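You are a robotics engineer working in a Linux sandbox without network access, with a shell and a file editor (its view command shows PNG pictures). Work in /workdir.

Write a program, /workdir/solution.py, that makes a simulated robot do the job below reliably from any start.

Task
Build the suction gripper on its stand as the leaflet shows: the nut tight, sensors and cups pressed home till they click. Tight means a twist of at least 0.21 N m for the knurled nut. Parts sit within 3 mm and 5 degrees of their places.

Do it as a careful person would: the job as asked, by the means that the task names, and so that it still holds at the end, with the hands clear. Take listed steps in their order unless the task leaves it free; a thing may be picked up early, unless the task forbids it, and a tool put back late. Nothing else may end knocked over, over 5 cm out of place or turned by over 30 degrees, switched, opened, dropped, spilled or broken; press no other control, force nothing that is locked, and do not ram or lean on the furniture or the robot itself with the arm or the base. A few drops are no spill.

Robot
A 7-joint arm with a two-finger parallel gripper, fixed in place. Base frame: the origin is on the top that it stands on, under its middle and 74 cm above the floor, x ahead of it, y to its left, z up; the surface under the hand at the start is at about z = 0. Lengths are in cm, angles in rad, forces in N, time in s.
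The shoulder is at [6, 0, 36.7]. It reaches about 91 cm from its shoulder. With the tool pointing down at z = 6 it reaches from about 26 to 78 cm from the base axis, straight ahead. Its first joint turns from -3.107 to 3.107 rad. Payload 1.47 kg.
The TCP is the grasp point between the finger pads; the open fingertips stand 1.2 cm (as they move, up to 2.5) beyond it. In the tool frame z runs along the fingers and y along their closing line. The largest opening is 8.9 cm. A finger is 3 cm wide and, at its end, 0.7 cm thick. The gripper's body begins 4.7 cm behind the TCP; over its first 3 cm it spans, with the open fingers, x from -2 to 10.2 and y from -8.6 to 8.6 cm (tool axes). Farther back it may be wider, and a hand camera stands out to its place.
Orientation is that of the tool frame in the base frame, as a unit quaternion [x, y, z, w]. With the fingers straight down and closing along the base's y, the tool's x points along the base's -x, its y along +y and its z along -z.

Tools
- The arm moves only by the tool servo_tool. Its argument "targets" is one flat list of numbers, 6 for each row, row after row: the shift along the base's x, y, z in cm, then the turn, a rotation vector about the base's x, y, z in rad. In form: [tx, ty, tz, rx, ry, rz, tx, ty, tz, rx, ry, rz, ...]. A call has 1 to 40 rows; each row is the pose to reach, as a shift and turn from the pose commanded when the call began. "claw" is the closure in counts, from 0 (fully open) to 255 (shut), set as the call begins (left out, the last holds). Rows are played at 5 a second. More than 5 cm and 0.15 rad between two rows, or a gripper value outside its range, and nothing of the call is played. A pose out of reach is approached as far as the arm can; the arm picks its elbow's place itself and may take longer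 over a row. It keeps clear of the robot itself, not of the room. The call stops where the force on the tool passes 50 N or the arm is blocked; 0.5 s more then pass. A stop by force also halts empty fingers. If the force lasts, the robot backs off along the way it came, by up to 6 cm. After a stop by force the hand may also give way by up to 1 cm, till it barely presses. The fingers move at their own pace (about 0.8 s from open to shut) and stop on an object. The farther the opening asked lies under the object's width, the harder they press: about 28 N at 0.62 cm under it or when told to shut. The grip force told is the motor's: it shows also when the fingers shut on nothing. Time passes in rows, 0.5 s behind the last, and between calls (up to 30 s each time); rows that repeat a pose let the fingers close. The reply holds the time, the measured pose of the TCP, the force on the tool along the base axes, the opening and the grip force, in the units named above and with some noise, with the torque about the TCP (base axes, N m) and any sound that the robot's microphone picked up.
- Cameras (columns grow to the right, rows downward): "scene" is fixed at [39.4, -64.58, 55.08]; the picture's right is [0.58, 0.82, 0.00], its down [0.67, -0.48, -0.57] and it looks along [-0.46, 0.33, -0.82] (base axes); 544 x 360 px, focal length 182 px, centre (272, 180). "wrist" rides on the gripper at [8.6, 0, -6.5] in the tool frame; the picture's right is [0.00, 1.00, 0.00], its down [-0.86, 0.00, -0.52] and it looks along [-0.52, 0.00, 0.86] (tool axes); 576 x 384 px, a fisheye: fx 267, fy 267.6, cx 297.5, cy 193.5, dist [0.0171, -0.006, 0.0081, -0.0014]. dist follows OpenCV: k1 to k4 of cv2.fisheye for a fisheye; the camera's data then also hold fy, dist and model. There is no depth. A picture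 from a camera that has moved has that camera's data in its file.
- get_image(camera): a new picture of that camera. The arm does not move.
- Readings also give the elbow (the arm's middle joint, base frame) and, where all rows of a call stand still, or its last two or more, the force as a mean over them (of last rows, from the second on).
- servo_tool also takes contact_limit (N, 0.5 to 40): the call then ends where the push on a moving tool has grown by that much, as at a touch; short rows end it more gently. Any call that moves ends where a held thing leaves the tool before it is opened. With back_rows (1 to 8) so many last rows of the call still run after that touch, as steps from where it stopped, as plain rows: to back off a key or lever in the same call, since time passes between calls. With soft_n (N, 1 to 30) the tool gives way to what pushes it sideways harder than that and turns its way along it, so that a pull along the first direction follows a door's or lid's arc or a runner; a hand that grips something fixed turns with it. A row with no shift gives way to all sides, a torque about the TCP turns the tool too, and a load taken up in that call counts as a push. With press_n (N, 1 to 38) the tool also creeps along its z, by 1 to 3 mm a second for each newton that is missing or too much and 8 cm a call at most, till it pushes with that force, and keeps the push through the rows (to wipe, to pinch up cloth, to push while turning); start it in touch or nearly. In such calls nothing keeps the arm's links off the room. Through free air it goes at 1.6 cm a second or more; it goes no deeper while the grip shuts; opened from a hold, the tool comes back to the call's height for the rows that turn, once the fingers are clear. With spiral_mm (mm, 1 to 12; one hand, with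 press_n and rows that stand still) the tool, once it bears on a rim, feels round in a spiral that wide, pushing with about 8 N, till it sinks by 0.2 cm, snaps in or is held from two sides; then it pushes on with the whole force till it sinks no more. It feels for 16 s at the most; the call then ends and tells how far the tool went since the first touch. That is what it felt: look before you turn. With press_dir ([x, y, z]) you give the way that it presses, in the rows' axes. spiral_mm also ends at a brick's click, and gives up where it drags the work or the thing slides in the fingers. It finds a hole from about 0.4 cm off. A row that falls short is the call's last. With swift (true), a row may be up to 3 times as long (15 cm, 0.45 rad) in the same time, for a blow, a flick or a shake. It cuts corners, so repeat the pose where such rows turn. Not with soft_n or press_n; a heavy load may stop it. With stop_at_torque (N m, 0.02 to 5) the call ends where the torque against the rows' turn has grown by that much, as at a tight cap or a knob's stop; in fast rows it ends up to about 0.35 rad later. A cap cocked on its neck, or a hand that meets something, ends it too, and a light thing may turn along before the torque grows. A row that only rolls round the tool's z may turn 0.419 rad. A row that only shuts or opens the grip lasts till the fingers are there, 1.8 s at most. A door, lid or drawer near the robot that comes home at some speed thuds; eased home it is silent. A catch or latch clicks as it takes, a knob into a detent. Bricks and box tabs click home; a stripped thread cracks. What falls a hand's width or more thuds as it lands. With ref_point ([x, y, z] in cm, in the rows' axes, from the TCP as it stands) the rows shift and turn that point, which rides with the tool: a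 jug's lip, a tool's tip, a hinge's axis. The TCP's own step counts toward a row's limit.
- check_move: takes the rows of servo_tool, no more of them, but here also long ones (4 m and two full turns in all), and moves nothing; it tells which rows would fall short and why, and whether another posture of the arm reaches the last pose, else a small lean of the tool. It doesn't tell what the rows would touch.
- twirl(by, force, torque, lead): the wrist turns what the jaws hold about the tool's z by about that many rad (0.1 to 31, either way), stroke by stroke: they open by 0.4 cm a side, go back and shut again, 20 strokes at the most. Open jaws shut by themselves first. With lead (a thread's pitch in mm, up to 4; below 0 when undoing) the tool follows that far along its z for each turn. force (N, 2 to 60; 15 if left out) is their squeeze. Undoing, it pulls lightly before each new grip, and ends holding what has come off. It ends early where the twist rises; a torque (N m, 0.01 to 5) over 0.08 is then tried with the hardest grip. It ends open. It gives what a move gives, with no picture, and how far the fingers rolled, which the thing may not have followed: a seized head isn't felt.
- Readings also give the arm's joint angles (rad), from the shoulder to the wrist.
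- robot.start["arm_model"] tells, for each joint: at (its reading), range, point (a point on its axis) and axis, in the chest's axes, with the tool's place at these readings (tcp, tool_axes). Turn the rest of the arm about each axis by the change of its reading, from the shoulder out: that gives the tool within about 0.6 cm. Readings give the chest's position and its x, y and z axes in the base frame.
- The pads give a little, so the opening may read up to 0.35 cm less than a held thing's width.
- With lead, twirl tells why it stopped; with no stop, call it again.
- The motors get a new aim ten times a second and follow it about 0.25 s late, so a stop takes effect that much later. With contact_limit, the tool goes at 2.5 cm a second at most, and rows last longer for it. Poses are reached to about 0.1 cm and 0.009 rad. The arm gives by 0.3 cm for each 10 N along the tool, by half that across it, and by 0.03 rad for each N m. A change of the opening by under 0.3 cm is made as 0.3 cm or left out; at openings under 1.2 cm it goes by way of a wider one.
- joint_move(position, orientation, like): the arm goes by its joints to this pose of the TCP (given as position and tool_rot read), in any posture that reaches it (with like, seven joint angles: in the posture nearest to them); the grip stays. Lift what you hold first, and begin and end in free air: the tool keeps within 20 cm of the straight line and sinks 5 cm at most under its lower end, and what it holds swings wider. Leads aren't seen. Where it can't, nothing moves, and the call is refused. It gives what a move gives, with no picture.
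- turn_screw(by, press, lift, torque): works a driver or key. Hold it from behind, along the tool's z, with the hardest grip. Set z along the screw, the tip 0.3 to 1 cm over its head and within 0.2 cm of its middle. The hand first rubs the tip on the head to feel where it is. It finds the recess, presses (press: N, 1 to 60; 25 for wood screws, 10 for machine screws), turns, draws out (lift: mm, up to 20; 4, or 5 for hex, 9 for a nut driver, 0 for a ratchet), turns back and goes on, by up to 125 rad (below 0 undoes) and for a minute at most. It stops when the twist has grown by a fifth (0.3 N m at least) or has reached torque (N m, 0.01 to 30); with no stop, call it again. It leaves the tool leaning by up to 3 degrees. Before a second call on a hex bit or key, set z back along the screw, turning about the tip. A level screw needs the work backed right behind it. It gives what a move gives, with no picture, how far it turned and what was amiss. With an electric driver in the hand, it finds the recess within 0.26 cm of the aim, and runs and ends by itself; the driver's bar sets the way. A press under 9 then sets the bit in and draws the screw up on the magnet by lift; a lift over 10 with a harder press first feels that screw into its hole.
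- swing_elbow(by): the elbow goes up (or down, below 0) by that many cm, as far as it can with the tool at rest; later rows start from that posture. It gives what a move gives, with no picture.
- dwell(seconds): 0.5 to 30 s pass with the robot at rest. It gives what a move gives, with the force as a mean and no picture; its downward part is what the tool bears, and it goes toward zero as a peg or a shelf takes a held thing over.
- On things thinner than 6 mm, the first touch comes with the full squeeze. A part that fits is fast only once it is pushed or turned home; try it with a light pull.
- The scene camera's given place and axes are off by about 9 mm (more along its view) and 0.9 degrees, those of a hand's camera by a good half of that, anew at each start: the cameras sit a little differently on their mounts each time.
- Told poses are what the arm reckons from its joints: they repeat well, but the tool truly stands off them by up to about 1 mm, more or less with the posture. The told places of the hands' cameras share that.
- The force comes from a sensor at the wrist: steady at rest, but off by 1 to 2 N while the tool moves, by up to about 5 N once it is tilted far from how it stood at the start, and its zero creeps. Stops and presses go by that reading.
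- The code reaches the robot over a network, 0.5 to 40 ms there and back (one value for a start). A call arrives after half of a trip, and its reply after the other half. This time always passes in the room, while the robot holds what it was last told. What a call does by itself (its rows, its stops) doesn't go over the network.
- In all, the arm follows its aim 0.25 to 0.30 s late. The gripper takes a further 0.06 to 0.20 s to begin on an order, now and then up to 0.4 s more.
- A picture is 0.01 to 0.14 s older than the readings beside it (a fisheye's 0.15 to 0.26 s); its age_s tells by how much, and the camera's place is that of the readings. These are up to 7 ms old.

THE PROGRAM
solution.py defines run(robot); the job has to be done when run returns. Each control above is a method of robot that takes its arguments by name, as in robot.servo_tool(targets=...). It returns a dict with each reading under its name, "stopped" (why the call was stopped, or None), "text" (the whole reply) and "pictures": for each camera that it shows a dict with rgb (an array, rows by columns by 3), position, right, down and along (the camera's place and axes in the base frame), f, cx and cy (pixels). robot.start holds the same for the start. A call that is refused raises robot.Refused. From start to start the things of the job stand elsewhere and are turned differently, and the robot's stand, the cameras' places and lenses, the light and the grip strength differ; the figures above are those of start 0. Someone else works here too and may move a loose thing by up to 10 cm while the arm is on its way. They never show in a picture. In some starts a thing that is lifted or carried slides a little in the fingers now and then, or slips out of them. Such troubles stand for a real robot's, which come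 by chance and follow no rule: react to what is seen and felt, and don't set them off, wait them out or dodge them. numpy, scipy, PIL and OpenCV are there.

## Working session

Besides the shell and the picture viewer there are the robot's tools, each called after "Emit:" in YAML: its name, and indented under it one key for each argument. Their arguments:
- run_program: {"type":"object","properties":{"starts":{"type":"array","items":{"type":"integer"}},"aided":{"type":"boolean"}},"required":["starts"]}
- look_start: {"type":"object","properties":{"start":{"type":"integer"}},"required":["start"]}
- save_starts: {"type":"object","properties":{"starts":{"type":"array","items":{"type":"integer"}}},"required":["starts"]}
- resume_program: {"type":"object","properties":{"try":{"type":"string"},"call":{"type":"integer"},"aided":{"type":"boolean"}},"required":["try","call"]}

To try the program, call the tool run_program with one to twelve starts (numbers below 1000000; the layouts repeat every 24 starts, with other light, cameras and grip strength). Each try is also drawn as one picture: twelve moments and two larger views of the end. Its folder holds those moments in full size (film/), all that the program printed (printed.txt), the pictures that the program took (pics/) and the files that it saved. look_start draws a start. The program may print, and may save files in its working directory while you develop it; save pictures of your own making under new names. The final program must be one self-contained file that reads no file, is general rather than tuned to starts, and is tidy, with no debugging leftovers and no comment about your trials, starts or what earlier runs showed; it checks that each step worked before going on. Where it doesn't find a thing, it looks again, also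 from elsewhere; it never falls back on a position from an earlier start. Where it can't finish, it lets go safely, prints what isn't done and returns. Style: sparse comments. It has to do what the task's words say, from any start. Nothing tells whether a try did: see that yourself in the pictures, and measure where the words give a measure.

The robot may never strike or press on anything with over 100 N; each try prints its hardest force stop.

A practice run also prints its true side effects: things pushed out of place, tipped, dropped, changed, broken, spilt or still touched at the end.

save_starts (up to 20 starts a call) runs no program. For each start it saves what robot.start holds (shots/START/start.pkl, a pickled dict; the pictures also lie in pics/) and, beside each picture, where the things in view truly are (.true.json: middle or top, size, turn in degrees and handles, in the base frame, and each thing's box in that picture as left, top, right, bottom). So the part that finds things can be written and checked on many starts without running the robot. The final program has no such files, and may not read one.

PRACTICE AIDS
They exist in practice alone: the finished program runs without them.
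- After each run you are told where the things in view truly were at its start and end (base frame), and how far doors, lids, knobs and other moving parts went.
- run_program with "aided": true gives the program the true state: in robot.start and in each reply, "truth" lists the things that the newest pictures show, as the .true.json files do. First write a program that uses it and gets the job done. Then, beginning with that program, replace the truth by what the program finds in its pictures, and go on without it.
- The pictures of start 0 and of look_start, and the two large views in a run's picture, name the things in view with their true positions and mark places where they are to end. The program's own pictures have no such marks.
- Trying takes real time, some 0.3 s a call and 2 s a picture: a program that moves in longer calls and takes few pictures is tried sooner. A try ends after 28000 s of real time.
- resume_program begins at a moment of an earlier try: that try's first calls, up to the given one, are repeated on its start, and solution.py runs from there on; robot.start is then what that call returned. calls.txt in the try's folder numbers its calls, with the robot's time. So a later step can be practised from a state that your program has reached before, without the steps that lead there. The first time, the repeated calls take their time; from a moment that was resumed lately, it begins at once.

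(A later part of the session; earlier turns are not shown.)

View /workdir/tmp/m_wrist0.png

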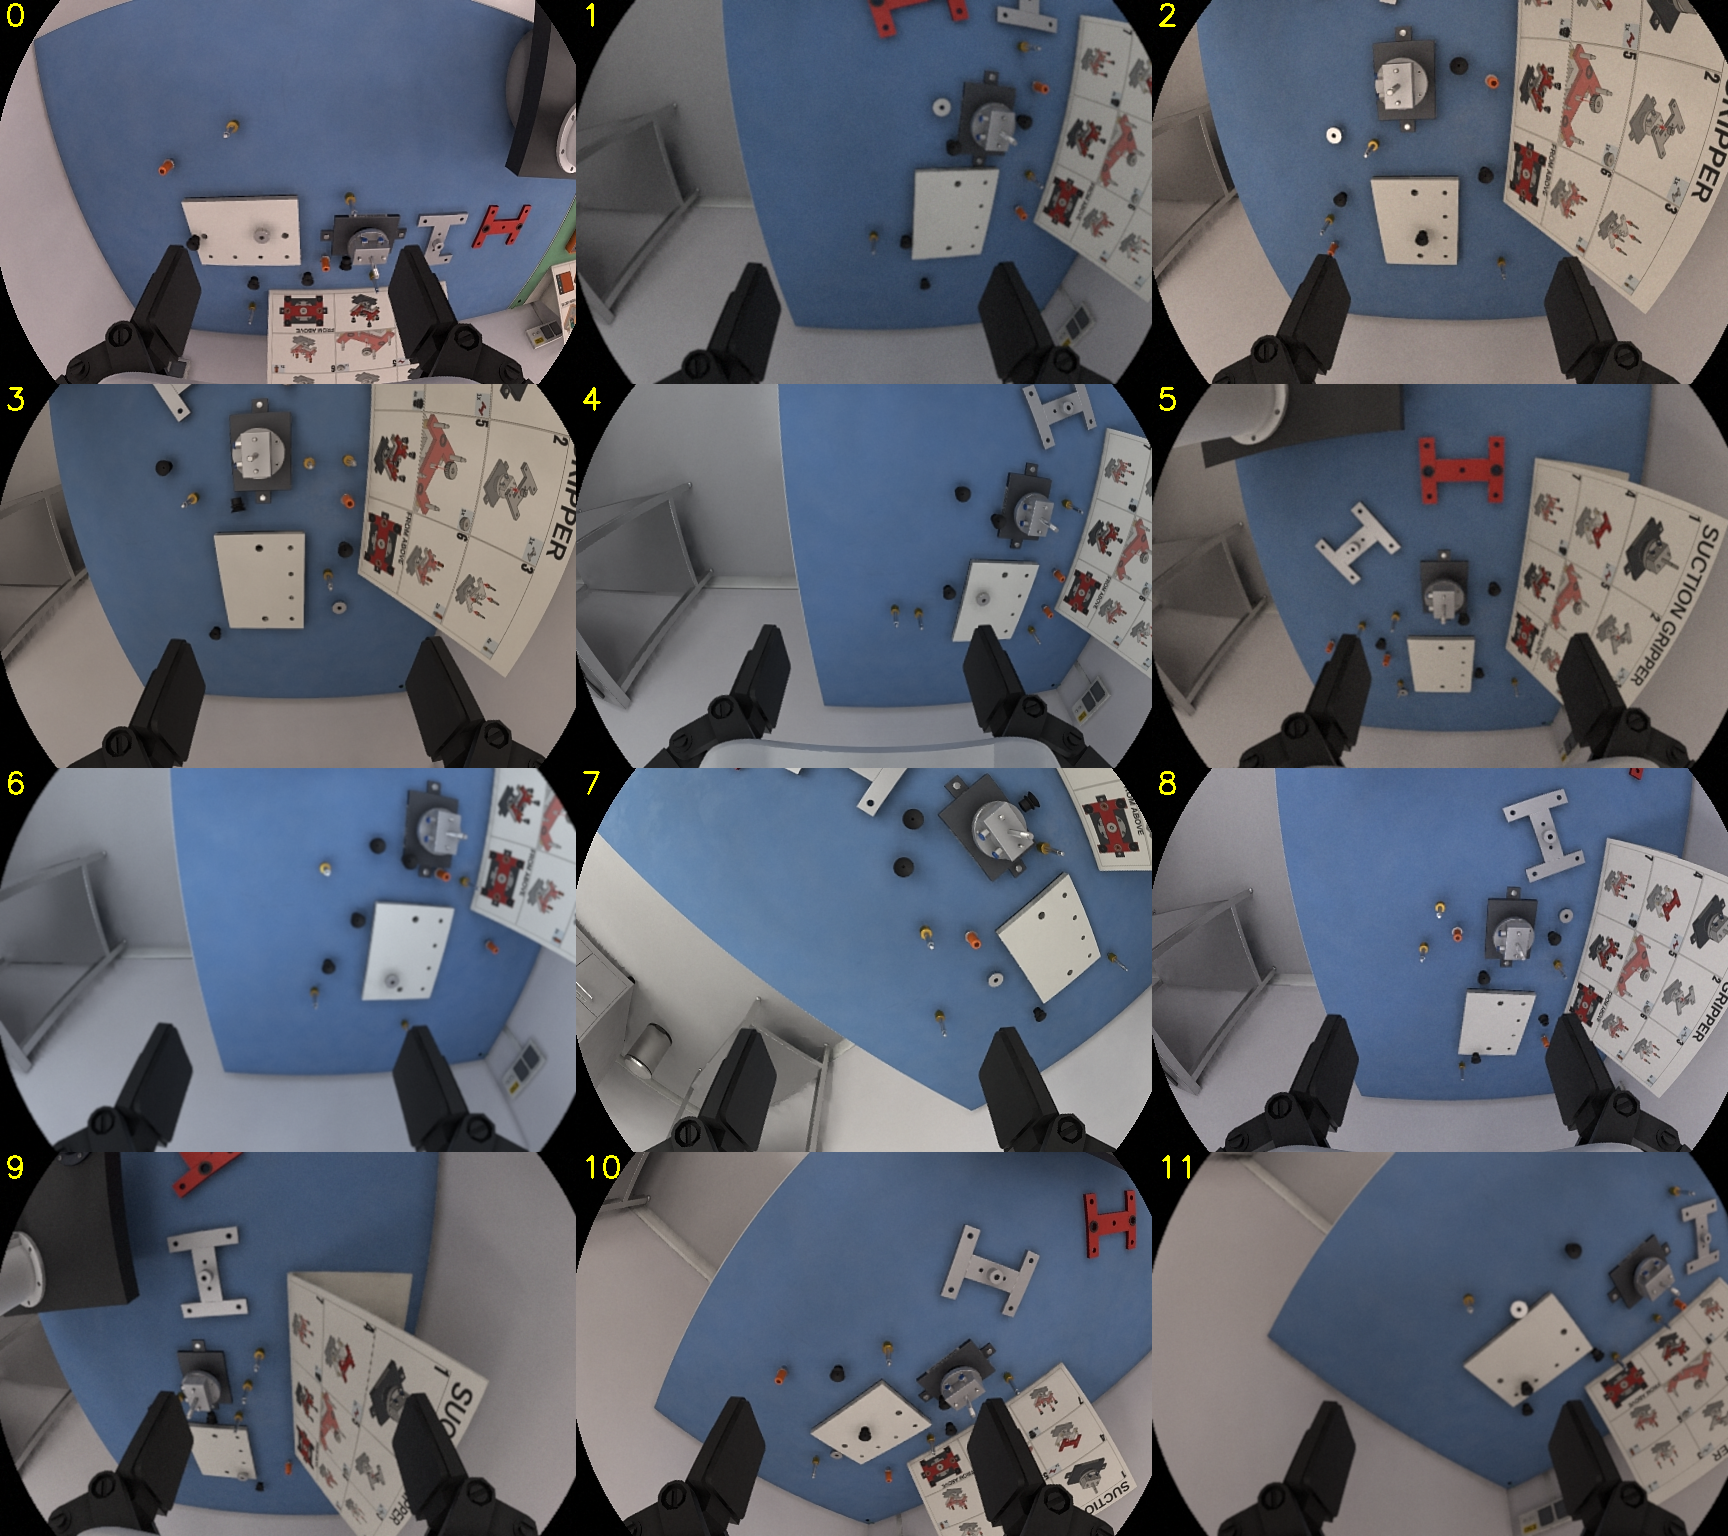

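View /workdir/tmp/m_scene0.png

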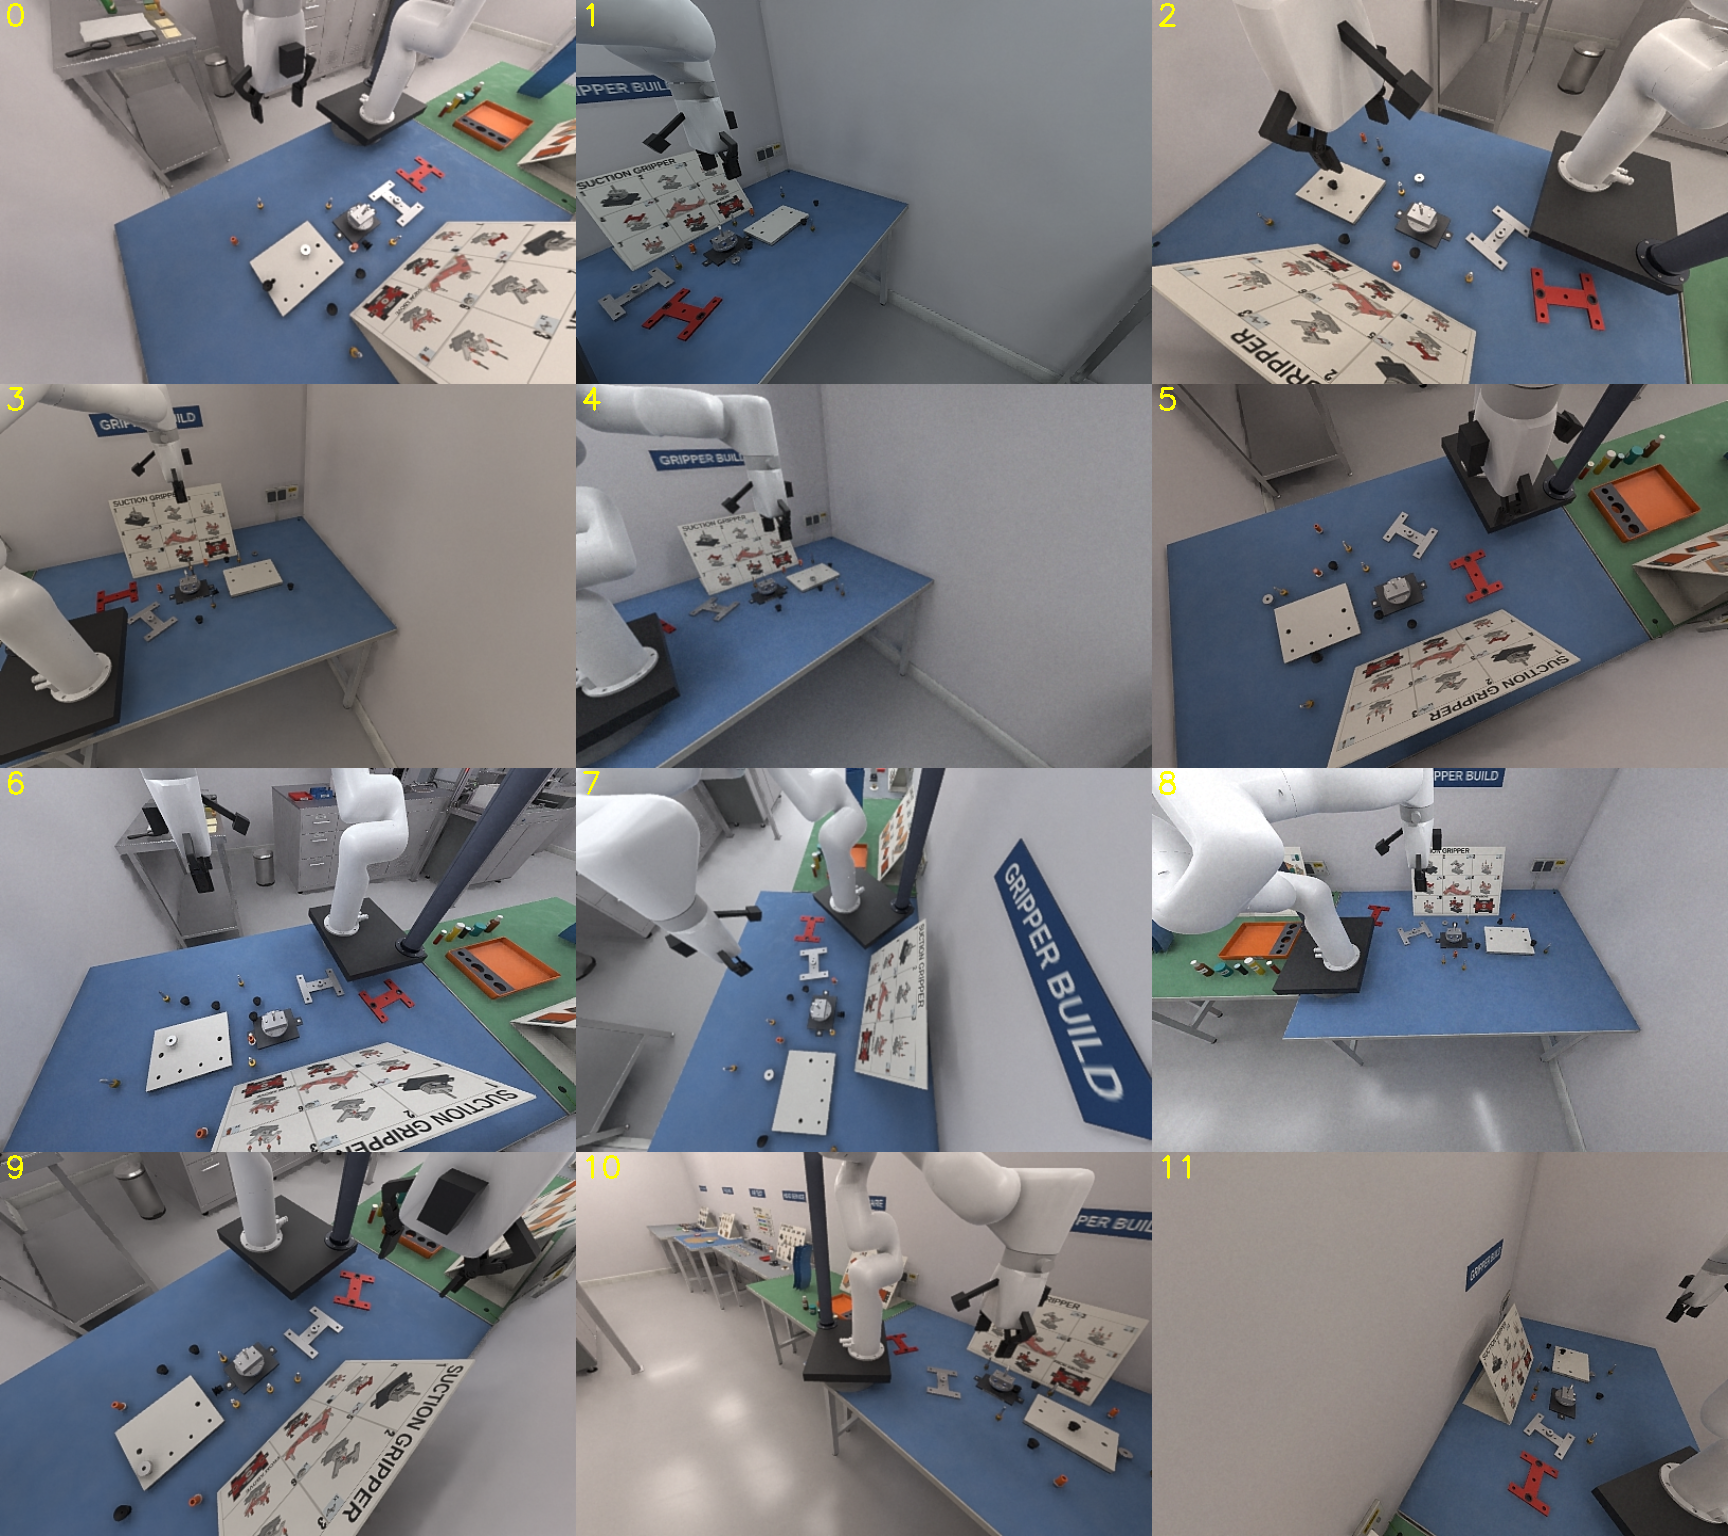

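```bash
cd /workdir; mkdir -p src; cat > src/base.py <<'E'
import numpy as np, cv2, pickle
from scipy.spatial.transform import Rotation as Rot

def down(yaw):
    """Tool pointing down; yaw is the heading of the tool's x (the camera's side)."""
    c, s = np.cos(yaw), np.sin(yaw)
    return np.array([[c, s, 0], [s, -c, 0], [0, 0, -1.0]])

class Arm:
    def __init__(self, robot):
        self.r = robot
        self.last = robot.start
        self.p = np.array(robot.start['position'], float)
        self.R = Rot.from_quat(robot.start['tool_rot']).as_matrix()
        self.n = 0
    def note(self, o):
        self.last = o
        return o
    def sync(self):
        self.p = np.array(self.last['position'], float)
        self.R = Rot.from_quat(self.last['tool_rot']).as_matrix()
    def go(self, p=None, R=None, step=4.0, turn=0.14, hold=0, **kw):
        p = self.p if p is None else np.array(p, float)
        R = self.R if R is None else R
        while True:
            d = p - self.p
            w = Rot.from_matrix(R @ self.R.T).as_rotvec()
            n = max(1, int(np.ceil(max(np.linalg.norm(d) / step, np.linalg.norm(w) / turn))))
            m = min(n, 40 - hold)
            rows = [np.r_[d, w] * (i + 1) / n for i in range(m)]
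            rows += [rows[-1]] * hold
            o = self.note(self.r.servo_tool(targets=[float(v) for v in np.ravel(rows)], **kw))
            if o['stopped']:
                print('stopped', o['stopped'])
                self.sync()
                return o
            self.p = self.p + rows[-1][:3]
            self.R = Rot.from_rotvec(rows[-1][3:]).as_matrix() @ self.R
            if m == n:
                return o
    def pic(self, name, cam='wrist'):
        o = self.r.get_image(camera=cam)
        pickle.dump(o, open(f'{name}.pkl', 'wb'))
        return o
E
cat > src/exp1.py <<'E'
def run(robot):
    a = Arm(robot)
    print(robot.start['truth'])
    R0 = down(-np.pi/2 - 1e-3)
    o = a.go([33, 30, 35], down(np.pi*1.25)); print(o['text']); print(o.keys(), o['pictures'].keys())
    o = a.go([33, 30, 35], R0); print(o['text'])
    R1 = Rot.from_rotvec([0.5, 0, 0]).as_matrix() @ R0
    o = a.go([33, 38, 32], R1); print(o['text'])
    a.pic('l0')
    for i,(x,y,z) in enumerate([(22,51,30),(33,51,30),(44,51,30),(44,47,22),(33,47,22),(22,47,22),(22,43,15),(33,43,17),(44,43,15)]):
        o = a.go([x,y,z], R1, hold=2); print(o['position'], o['stopped'])
        a.pic(f'l{i+1}')
E
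cat src/base.py src/exp1.py > solution.py
```

```text
(no output)
```

Emit:
run_program:
  starts: [3]
  aided: true

```text
start 3: the program ran to its end; ended at 19 s after 22 calls; force stops 0; side effects: none; picture: runs/004_start3/film.png
truly, at the start (base frame, cm): carrier frame middle [19.0, 22.0, 1.2], turned -60.0 degrees; guide frame middle [6.9, 39.1, 0.5], turned 5.0 degrees; cup stem middle [34.7, 38.6, 3.2], turned -133.0 degrees; cup stem middle [53.6, 42.1, 3.2], turned 38.0 degrees; cup stem middle [34.2, 44.3, 3.2], turned -80.0 degrees; cup stem middle [39.4, 20.4, 3.2], turned 112.0 degrees; suction cup middle [67.9, 19.5, 1.1], turned -153.0 degrees; suction cup middle [33.9, 15.9, 1.1], turned 138.0 degrees; suction cup middle [41.1, 27.4, 1.1], turned 102.0 degrees; suction cup middle [48.8, 44.8, 1.1], turned -89.0 degrees; board sensor middle [22.2, 35.5, 2.0], turned 55.0 degrees; board sensor middle [40.3, 44.5, 2.0], turned 77.0 degrees; knurled nut middle [61.1, 44.8, 0.8], turned 101.0 degrees; leaflet middle [33.0, 57.4, 13.3], turned 0.0 degrees; parts holder middle [56.0, 30.5, 0.8], turned 0.0 degrees
truly, at the end (base frame, cm): carrier frame middle [19.0, 22.0, 1.2], turned -60.0 degrees; guide frame middle [6.9, 39.1, 0.5], turned 5.0 degrees; cup stem middle [34.7, 38.6, 3.2], turned -133.0 degrees; cup stem middle [53.6, 42.1, 3.2], turned 38.0 degrees; cup stem middle [34.2, 44.3, 3.2], turned -80.0 degrees; suction cup middle [67.9, 19.5, 1.1], turned -153.0 degrees; suction cup middle [48.8, 44.8, 1.1], turned -89.0 degrees; board sensor middle [22.2, 35.5, 2.0], turned 55.0 degrees; board sensor middle [40.3, 44.5, 2.0], turned 77.0 degrees; knurled nut middle [61.1, 44.8, 0.8], turned 101.0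 degrees; leaflet middle [33.0, 57.4, 13.3], turned 0.0 degrees; parts holder middle [56.0, 30.5, 0.8], turned 0.0 degrees
'suction cup', 'centre': [48.8, 44.8, 1.1], 'size': [2.6, 2.6, 2.2], 'yaw': -89.0, 'tilt': 0, 'foot_top_z': [0.0, 2.2]}, {'name': 'board sensor', 'centre': [22.2, 35.5, 2.0], 'size': [1.9, 1.9, 4.0], 'yaw': 55.0, 'tilt': 0, 'foot_top_z': [0.0, 4.0]}, {'name': 'board sensor', 'centre': [40.3, 44.5, 2.0], 'size': [1.9, 1.9, 4.0], 'yaw': 77.0, 'tilt': 0, 'foot_top_z': [0.0, 4.0]}, {'name': 'knurled nut', 'centre': [61.1, 44.8, 0.8], 'size': [2.8, 2.7, 1.5], 'yaw': 101.0, 'tilt': 0, 'foot_top_z': [0.0, 1.5]}, {'name': 'leaflet', 'centre': [33.0, 57.4, 13.3], 'size': [42.0, 19.3, 26.5], 'yaw': 0.0, 'tilt': 0, 'foot_top_z': [0.0, 26.5]}, {'name': 'parts holder', 'centre': [56.0, 30.5, 0.8], 'size': [20.0, 15.0, 1.6], 'yaw': 0.0, 'tilt': 0, 'foot_top_z': [0.0, 1.6]}]
t: 1.8
position: [33.0, 30.0, 34.95]
tool_rot: [-0.383, 0.924, 0.001, 0.002]
ft_force: [0.1, 0.1, -0.2]
torque: [-0.03, 0.01, 0.0]
width: 8.89
grasp_force: 0.1
joint angles: [0.997, -0.239, -0.145, 2.225, -0.038, 1.15, -3.056]
elbow: [5.62, -2.01, 66.4]
joints allow a turn about the tool's z of: [6.283, 0.0]
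chest position: [0.01, -0.01, 36.71]
chest axes: [[1.0, 0.0, 0.0], [0.0, 1.0, 0.0], [0.0, 0.0, 1.0]]
dict_keys(['stopped', 'text', 't', 'position', 'tool_rot', 'ft_force', 'torque', 'width', 'grasp_force', 'joint angles', 'elbow', "joints allow a turn about the tool's z of", 'chest position', 'chest axes', 'truth', 'pictures']) dict_keys([])
t: 3.8
position: [33.02, 30.03, 34.96]
tool_rot: [0.708, -0.707, 0.002, 0.001]
ft_force: [-0.1, -0.1, 0.0]
torque: [0.0, -0.02, 0.01]
width: 8.89
grasp_force: 0.1
joint angles: [2.527, -1.164, -1.103, 2.124, -0.977, 1.719, -3.061]
elbow: [29.91, -11.09, 50.52]
joints allow a turn about the tool's z of: [6.283, 0.0]
chest position: [0.01, -0.01, 36.71]
chest axes: [[1.0, 0.0, 0.0], [0.0, 1.0, 0.0], [0.0, 0.0, 1.0]]
t: 5.1
position: [33.0, 37.98, 31.94]
tool_rot: [0.686, -0.685, -0.174, -0.173]
ft_force: [0.4, 1.0, -0.5]
torque: [-0.12, 0.05, 0.04]
width: 8.89
grasp_force: 0.1
joint angles: [2.454, -1.443, -1.22, 2.346, -1.297, 1.234, -3.002]
elbow: [31.39, -14.49, 42.19]
joints allow a turn about the tool's z of: [6.283, 0.0]
chest position: [0.01, -0.01, 36.71]
chest axes: [[1.0, 0.0, 0.0], [0.0, 1.0, 0.0], [0.0, 0.0, 1.0]]
[22.0, 51.03, 30.02] None
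[32.99, 50.99, 29.96] None
[40.29, 51.0, 29.99] None
[40.3, 48.3, 24.66] None
[29.28, 48.32, 24.65] None
[18.26, 48.32, 24.68] None
[18.26, 44.36, 17.65] None
[29.28, 44.31, 19.67] None
[39.72, 44.36, 17.74] None
```

```bash
cd /workdir; ls runs/004_start3 runs/004_start3/pics; cat runs/004_start3/calls.txt; cat > tmp/u.py <<'E'
import pickle,cv2,numpy as np
def proj(c,P):
    P=np.asarray(P,float); d=P-c['position']
    x=d@c['right'];y=d@c['down'];z=d@c['along']
    if c.get('model')!='fisheye':
        return np.stack([c['cx']+c['f']*x/z,c['cy']+c['f']*y/z],-1)
    r=np.hypot(x,y)+1e-9;t=np.arctan2(r,z);k=c['dist'];t2=t*t
    td=t*(1+t2*(k[0]+t2*(k[1]+t2*(k[2]+t2*k[3]))))
    return np.stack([c['cx']+c['f']*td*x/r,c['cy']+c['fy']*td*y/r],-1)
def rect(c,o,u,v,w,h,s):
    a,b=np.meshgrid(np.arange(int(w*s))/s,np.arange(int(h*s))/s)
    P=np.array(o)+a[...,None]*np.array(u)+b[...,None]*np.array(v)
    q=proj(c,P).astype(np.float32)
    return cv2.remap(c['rgb'],q[...,0],q[...,1],cv2.INTER_CUBIC)
def save(n,im): cv2.imwrite(n,im[:,:,::-1] if im.ndim==3 else im)
def load(f,cam='wrist'): return pickle.load(open(f,'rb'))['pictures'][cam]
E
python3 -c "
import sys; sys.path.insert(0,'tmp')
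from u import *
ims=[load(f'runs/004_start3/l{i}.pkl')['rgb'] for i in range(9)]
save('tmp/a.png',np.vstack([np.hstack(ims[i*3:i*3+3]) for i in range(3)]))
"
```

```text
runs/004_start3:
calls.txt
film
film.png
l0.pkl
l1.pkl
l2.pkl
l3.pkl
l4.pkl
l5.pkl
l6.pkl
l7.pkl
l8.pkl
l9.pkl
pics
printed.txt
solution.py

runs/004_start3/pics:
000_scene.json
000_scene.png
000_wrist.json
000_wrist.png
005_wrist.json
005_wrist.png
007_wrist.json
007_wrist.png
009_wrist.json
009_wrist.png
011_wrist.json
011_wrist.png
014_wrist.json
014_wrist.png
016_wrist.json
016_wrist.png
018_wrist.json
018_wrist.png
020_wrist.json
020_wrist.png
023_wrist.json
023_wrist.png
025_wrist.json
025_wrist.png
1 1.8 s servo_tool
2 3.8 s servo_tool
3 5.1 s servo_tool
4 5.1 s get_image
5 7.1 s servo_tool
6 7.1 s get_image
7 8.7 s servo_tool
8 8.7 s get_image
9 9.9 s servo_tool
10 9.9 s get_image
11 11.1 s servo_tool
12 11.1 s get_image
13 12.7 s servo_tool
14 12.7 s get_image
15 14.3 s servo_tool
16 14.3 s get_image
17 15.9 s servo_tool
18 15.9 s get_image
19 17.5 s servo_tool
20 17.5 s get_image
21 18.7 s servo_tool
22 18.7 s get_image
```

View /workdir/tmp/a.png

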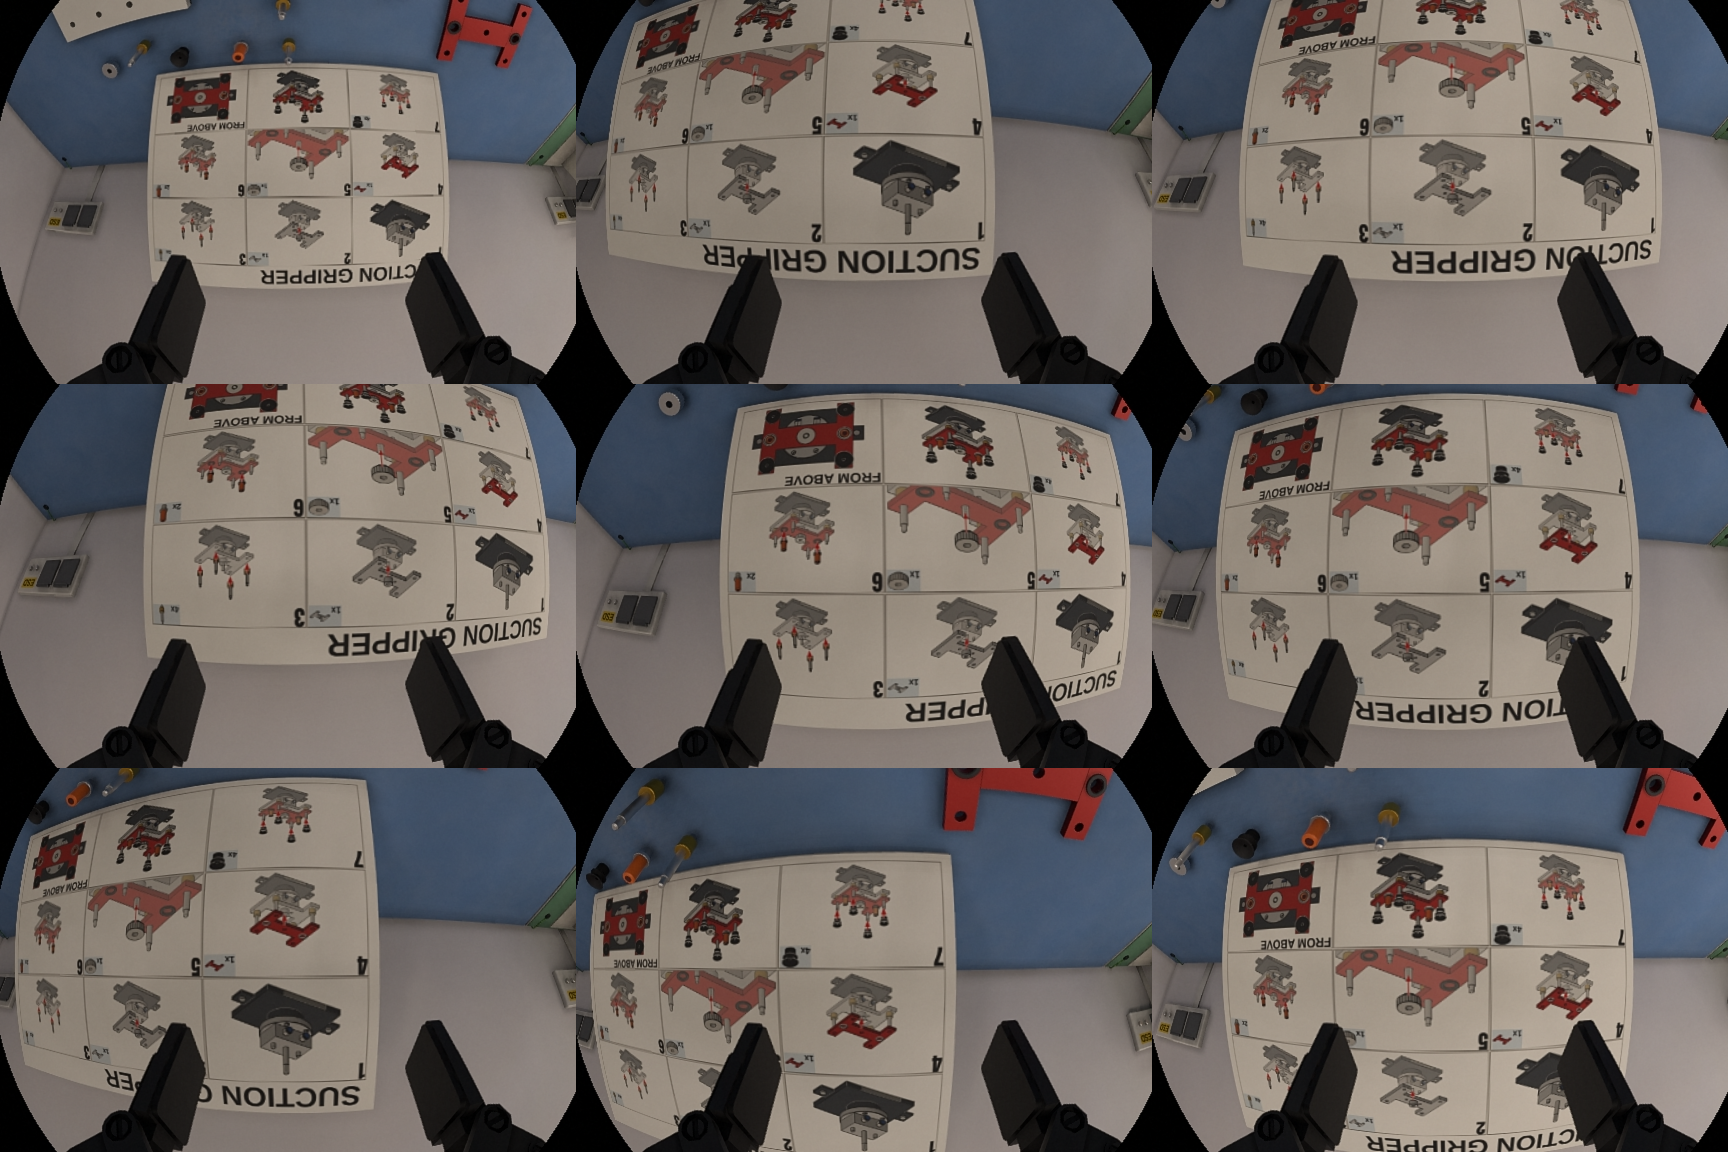

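```bash
cd /workdir; cat > tmp/t.py <<'E'
import sys; sys.path.insert(0,'tmp')
from u import *
from scipy.optimize import minimize
cs=[load(f'runs/004_start3/l{i}.pkl') for i in range(10)]
def R(c,p,s=5):
    y0,a=p
    v=np.array([0,-np.sin(a),-np.cos(a)])
    return rect(c,np.array([11,y0,0])-v*30,[1,0,0],v,44,31,s)
def cost(p):
    A=[cv2.GaussianBlur(R(cs[i],p).mean(2),(0,0),1)[40:140,40:180] for i in (0,4,5)]
    return np.abs(A[0]-A[1]).mean()+np.abs(A[0]-A[2]).mean()
best=min(((cost((y,a)),y,a) for y in np.arange(46,51,.5) for a in np.arange(.3,.7,.04)))
r=minimize(cost,best[1:],method='Nelder-Mead');print(r.x,r.fun)
save('tmp/a.png',np.clip(R(cs[5],r.x,36)*1.5,0,255).astype(np.uint8))
E
python3 tmp/t.py
```

```text
[45.32415876  0.58311807] 15.779409332344608
```

View /workdir/tmp/a.png

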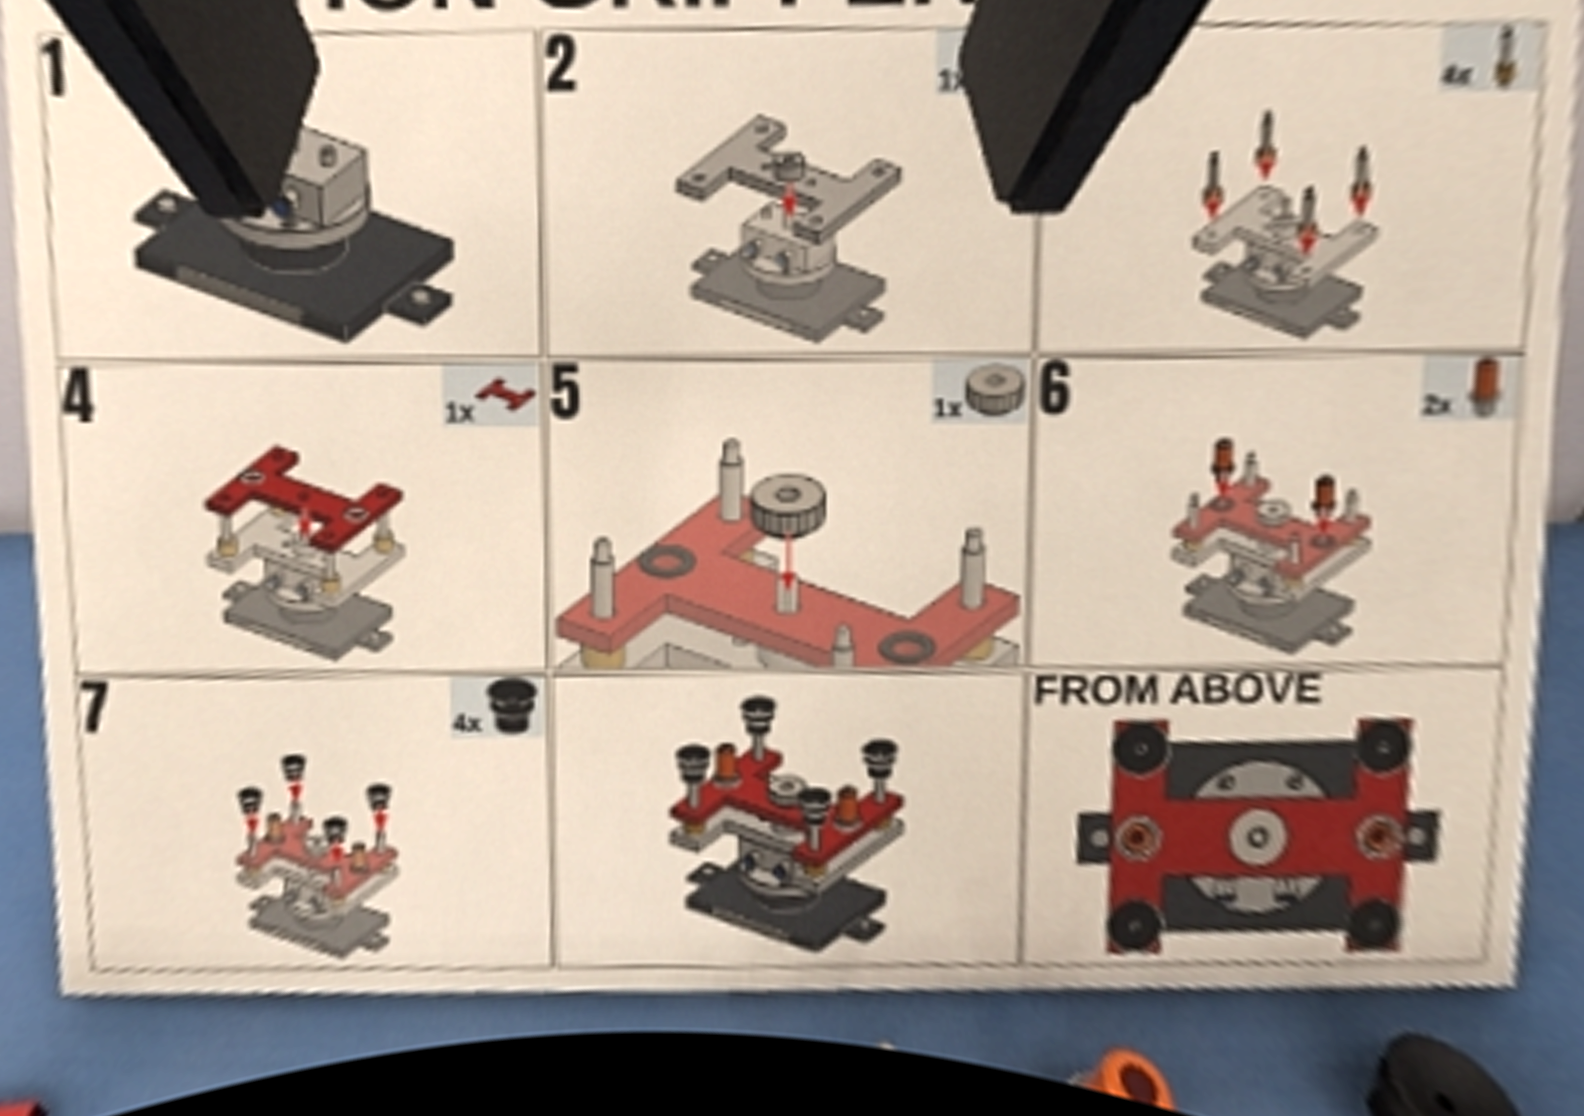

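```bash
cd /workdir; cat > src/exp1.py <<'E'
def run(robot):
    a = Arm(robot)
    al = 0.47
    n = np.array([0, -np.cos(al), np.sin(al)]); up = np.array([0, np.sin(al), np.cos(al)])
    a.go([33, 25, 38], down(np.pi*0.75))
    a.go([33, 25, 38], down(np.pi/2))
    R1 = Rot.from_rotvec([1.0, 0, 0]).as_matrix() @ down(np.pi/2)
    a.go([33, 35, 32], R1)
    k = 0
    for h in (22.5, 13.8, 5.3):
        for x in (19.5, 33, 46.5):
            c = np.array([x, 47.75, 0]) + up*h
            dist = 11.5 if h > 10 else 13
            if h < 10:
                R1 = Rot.from_rotvec([0.7, 0, 0]).as_matrix() @ down(np.pi/2)
                dist = 15
            look = R1 @ np.array([-0.4, 0, 0.916])
            p = c - look*dist - R1 @ np.array([8.6, 0, -6.5])
            print(p, (p - [0,47.75,0]) @ n)
            if h < 10 and p[2] < 9: p[2] = 9
            o = a.go(p, R1, hold=2); print(o['position'], o['stopped'], o['joint angles'])
            a.pic(f'l{k}'); k += 1
E
cat src/base.py src/exp1.py > solution.py
```

```text
(no output)
```

Emit:
run_program:
  starts: [3]
  aided: true

```text
start 3: the program ran to its end; ended at 24 s after 21 calls; force stops 0; side effects: none; picture: runs/005_start3/film.png
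truly, at the start (base frame, cm): carrier frame middle [19.0, 22.0, 1.2], turned -60.0 degrees; guide frame middle [6.9, 39.1, 0.5], turned 5.0 degrees; cup stem middle [34.7, 38.6, 3.2], turned -133.0 degrees; cup stem middle [53.6, 42.1, 3.2], turned 38.0 degrees; cup stem middle [34.2, 44.3, 3.2], turned -80.0 degrees; cup stem middle [39.4, 20.4, 3.2], turned 112.0 degrees; suction cup middle [67.9, 19.5, 1.1], turned -153.0 degrees; suction cup middle [33.9, 15.9, 1.1], turned 138.0 degrees; suction cup middle [41.1, 27.4, 1.1], turned 102.0 degrees; suction cup middle [48.8, 44.8, 1.1], turned -89.0 degrees; board sensor middle [22.2, 35.5, 2.0], turned 55.0 degrees; board sensor middle [40.3, 44.5, 2.0], turned 77.0 degrees; knurled nut middle [61.1, 44.8, 0.8], turned 101.0 degrees; leaflet middle [33.0, 57.4, 13.3], turned 0.0 degrees; parts holder middle [56.0, 30.5, 0.8], turned 0.0 degrees
truly, at the end (base frame, cm): carrier frame middle [19.0, 22.0, 1.2], turned -60.0 degrees; guide frame middle [6.9, 39.1, 0.5], turned 5.0 degrees; cup stem middle [34.7, 38.6, 3.2], turned -133.0 degrees; cup stem middle [53.6, 42.1, 3.2], turned 38.0 degrees; cup stem middle [34.2, 44.3, 3.2], turned -80.0 degrees; cup stem middle [39.4, 20.4, 3.2], turned 112.0 degrees; suction cup middle [67.9, 19.5, 1.1], turned -153.0 degrees; suction cup middle [33.9, 15.9, 1.1], turned 138.0 degrees; suction cup middle [48.8, 44.8, 1.1], turned -89.0 degrees; board sensor middle [22.2, 35.5, 2.0], turned 55.0 degrees; board sensor middle [40.3, 44.5, 2.0], turned 77.0 degrees; knurled nut middle [61.1, 44.8, 0.8], turned 101.0 degrees; parts holder middle [56.0, 30.5, 0.8], turned 0.0 degrees; leaflet middle [33.0, 57.4, 13.3], turned 0.0 degrees
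[19.5        52.38423824 18.87398205] 4.4160277605504925
[19.45, 52.41, 18.85] None [1.306, 0.269, -0.035, 2.33, 2.59, 0.504, -2.806]
[33.         52.38423824 18.87398205] 4.4160277605504925
[32.99, 52.4, 18.86] None [1.096, 0.401, -0.106, 2.157, 2.131, 0.6, -2.522]
[46.5        52.38423824 18.87398205] 4.4160277605504925
[46.52, 52.37, 18.86] None [0.927, 0.614, -0.18, 1.845, 1.801, 0.733, -2.278]
[19.5        48.44412756 11.11733794] 4.416027760550492
[19.51, 48.41, 11.1] None [1.237, 0.419, -0.035, 2.431, 2.667, 0.738, -2.972]
[33.         48.44412756 11.11733794] 4.416027760550492
[33.0, 48.44, 11.1] None [1.045, 0.543, -0.134, 2.22, 2.251, 0.768, -2.735]
[46.5        48.44412756 11.11733794] 4.416027760550492
[46.5, 48.47, 11.11] None [0.89, 0.738, -0.209, 1.887, 1.93, 0.836, -2.482]
[19.5        43.49757157  8.58780338] 7.680628706811023
[19.47, 43.48, 9.04] None [1.326, 0.379, -0.075, 2.41, 2.522, 0.391, -2.786]
[33.         43.49757157  8.58780338] 7.680628706811023
[33.0, 43.49, 9.02] None [1.08, 0.494, -0.126, 2.238, 2.0, 0.468, -2.491]
[46.5        43.49757157  8.58780338] 7.680628706811023
[46.51, 43.45, 8.96] None [0.911, 0.684, -0.206, 1.934, 1.607, 0.602, -2.225]
```

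```bash
cd /workdir; cat > tmp/t.py <<'E'
import sys; sys.path.insert(0,'tmp')
from u import *
al=.47;up = np.array([0, np.sin(al), np.cos(al)])
ims=[];k=0
for h in (22.5, 13.8, 5.3):
    for x in (19.5, 33, 46.5):
        c=load(f'runs/005_start3/l{k}.pkl');k+=1
        im=rect(c,np.array([x-7,47.75,0])+up*(h+5),[1,0,0],-up,14,10,45)
        ims.append(np.clip(im*1.5,0,255).astype(np.uint8))
save('tmp/a.png',np.vstack([np.hstack(ims[i*3:i*3+3]) for i in range(3)]))
E
python3 tmp/t.py
```

```text
(no output)
```

View /workdir/tmp/a.png

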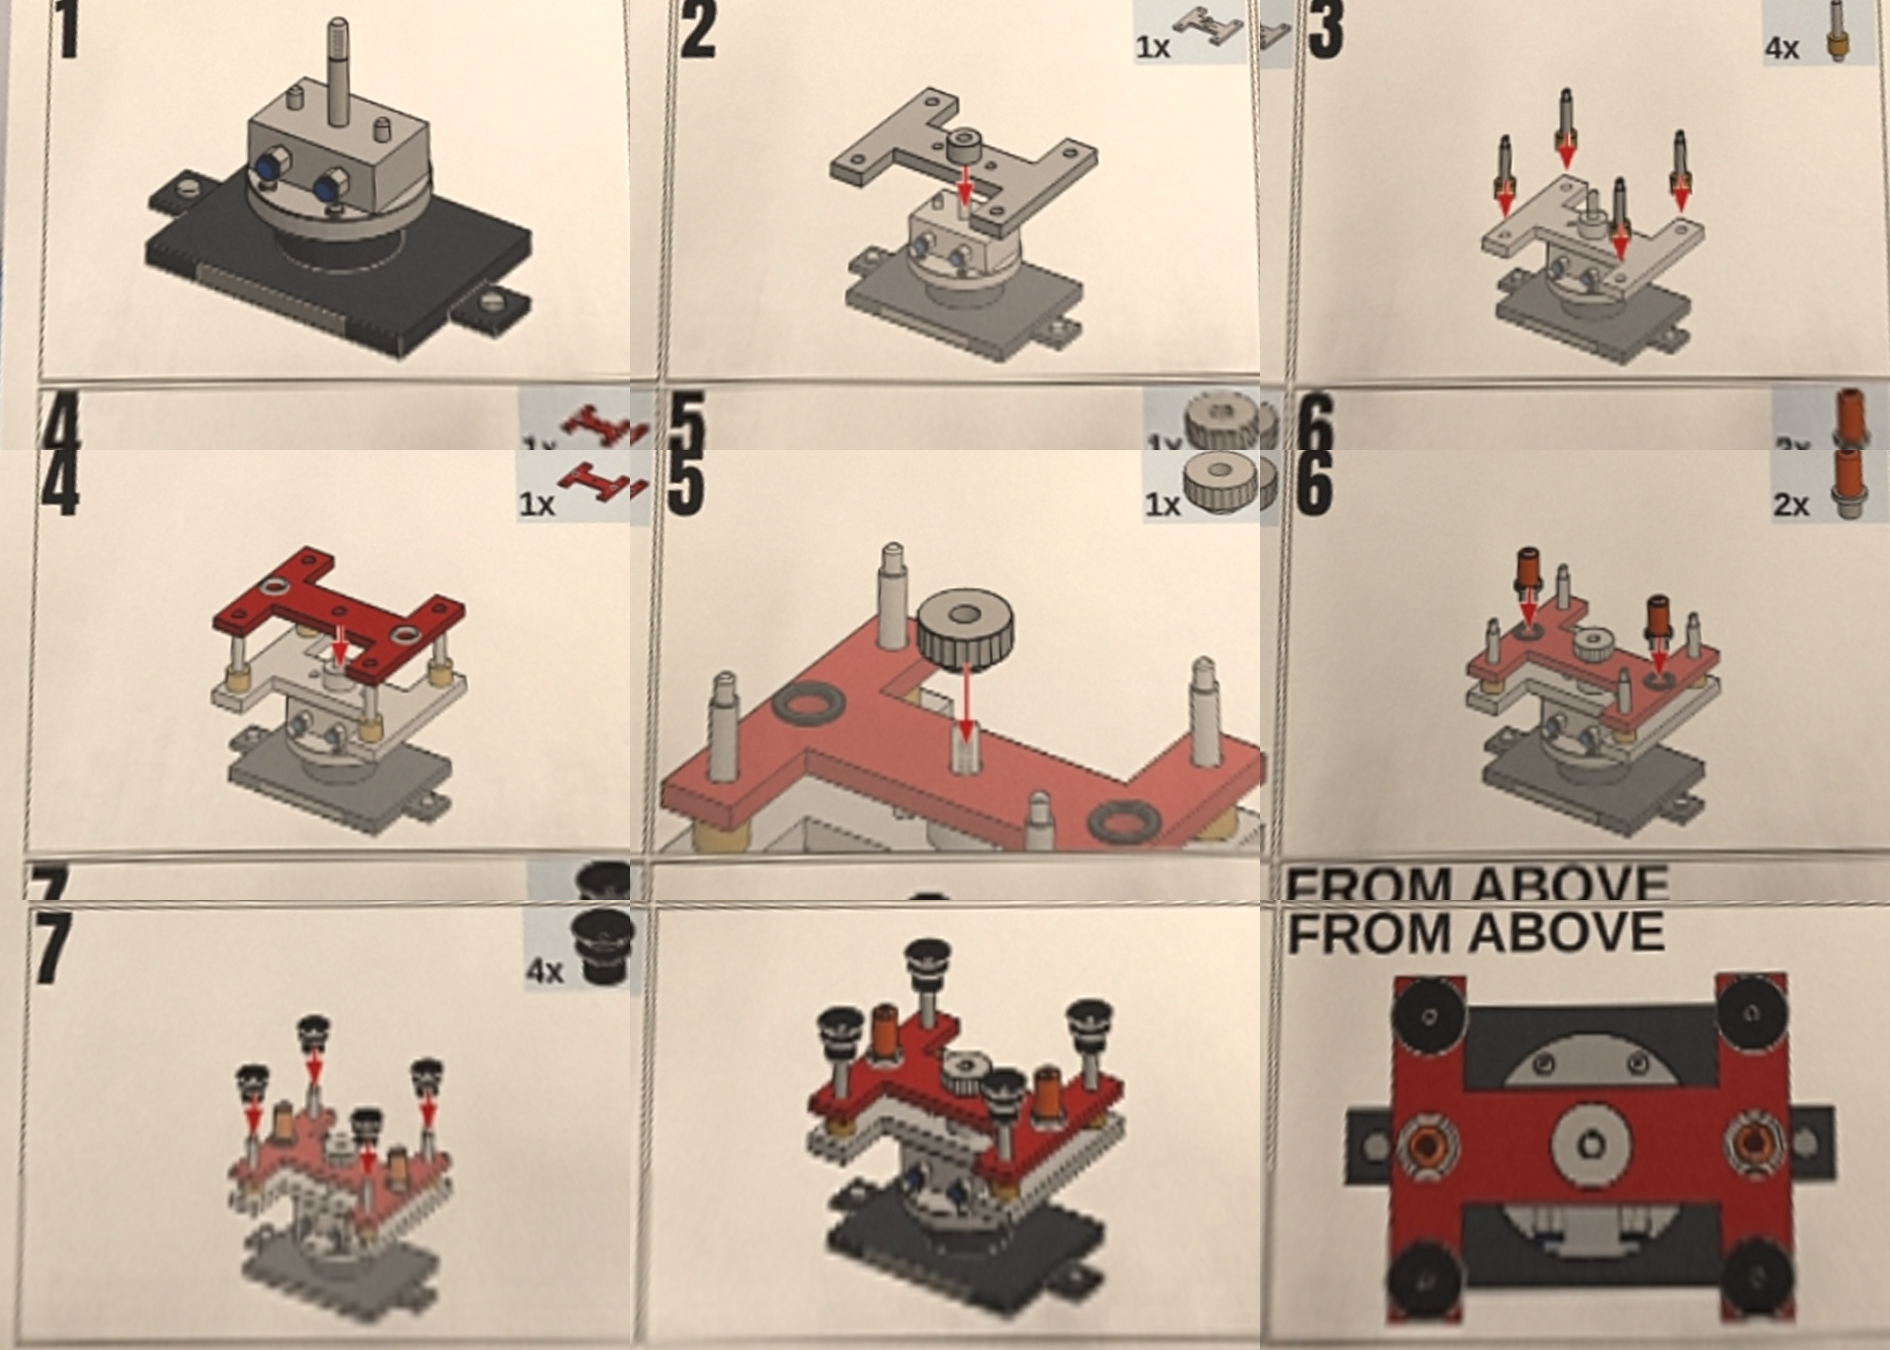

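```bash
cd /workdir; cat > src/exp1.py <<'E'
def run(robot):
    a = Arm(robot)
    print(robot.start['truth'])
    o = robot.joint_move(position=[40, 15, 30], orientation=list(Rot.from_matrix(down(0.4)).as_quat()), like=[0.4,-0.2,0,2.2,0,1.1,0]); a.note(o); a.sync(); print(o['text'])
    k = 0
    def shot(name, p, yaw, tilt=0):
        R = down(yaw) @ Rot.from_rotvec([0, -tilt, 0]).as_matrix()
        a.go([a.p[0], a.p[1], max(a.p[2], 17)])
        a.go([p[0], p[1], max(p[2], 17)], R)
        o = a.go(p, R, hold=2)
        print(name, o['position'], o['joint angles'])
        a.pic(name)
    def over(name, c, h, yaw, off=5):
        shot(name, [c[0] - off*np.cos(yaw), c[1] - off*np.sin(yaw), h], yaw)
    for i, yaw in enumerate([-2.0, -0.8, 0.4, 1.9]):
        over(f'guide{i}', [22.6, -6], 9, yaw, 4)
    for i, yaw in enumerate([1.9, 0.4, -0.8, -2.0]):
        over(f'carrier{i}', [31.2, 9.8], 10, yaw, 4)
    for i, yaw in enumerate([-2.0, -0.8, 0.4, 1.9]):
        over(f'stand{i}', [42, 28], 17, yaw, 3)
    for i, yaw in enumerate([0.8, -0.8, -2.0]):
        over(f'standl{i}', [42, 28], 15, yaw, -2)
    shot('stem0', [55, 19.8, 9], -0.8)
    shot('stem1', [54, 21, 7.5], -0.8, 0.5)
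    shot('sensor0', [55.6, 26.8, 8], 0.2)
    shot('sensor1', [55.6, 26.8, 7], 0.2, 0.5)
    shot('nut0', [63.5, 32.8, 5], -0.5)
    shot('nut1', [63.5, 32.8, 6], -0.5, 0.5)
    shot('cup0', [45.7, 16.2, 5], -1.3)
    shot('cup1', [45.7, 16.2, 6], -1.3, 0.5)
    shot('lying0', [33.6, 33.1, 12], 2.6)
E
cat src/base.py src/exp1.py > solution.py
```

```text
(no output)
```

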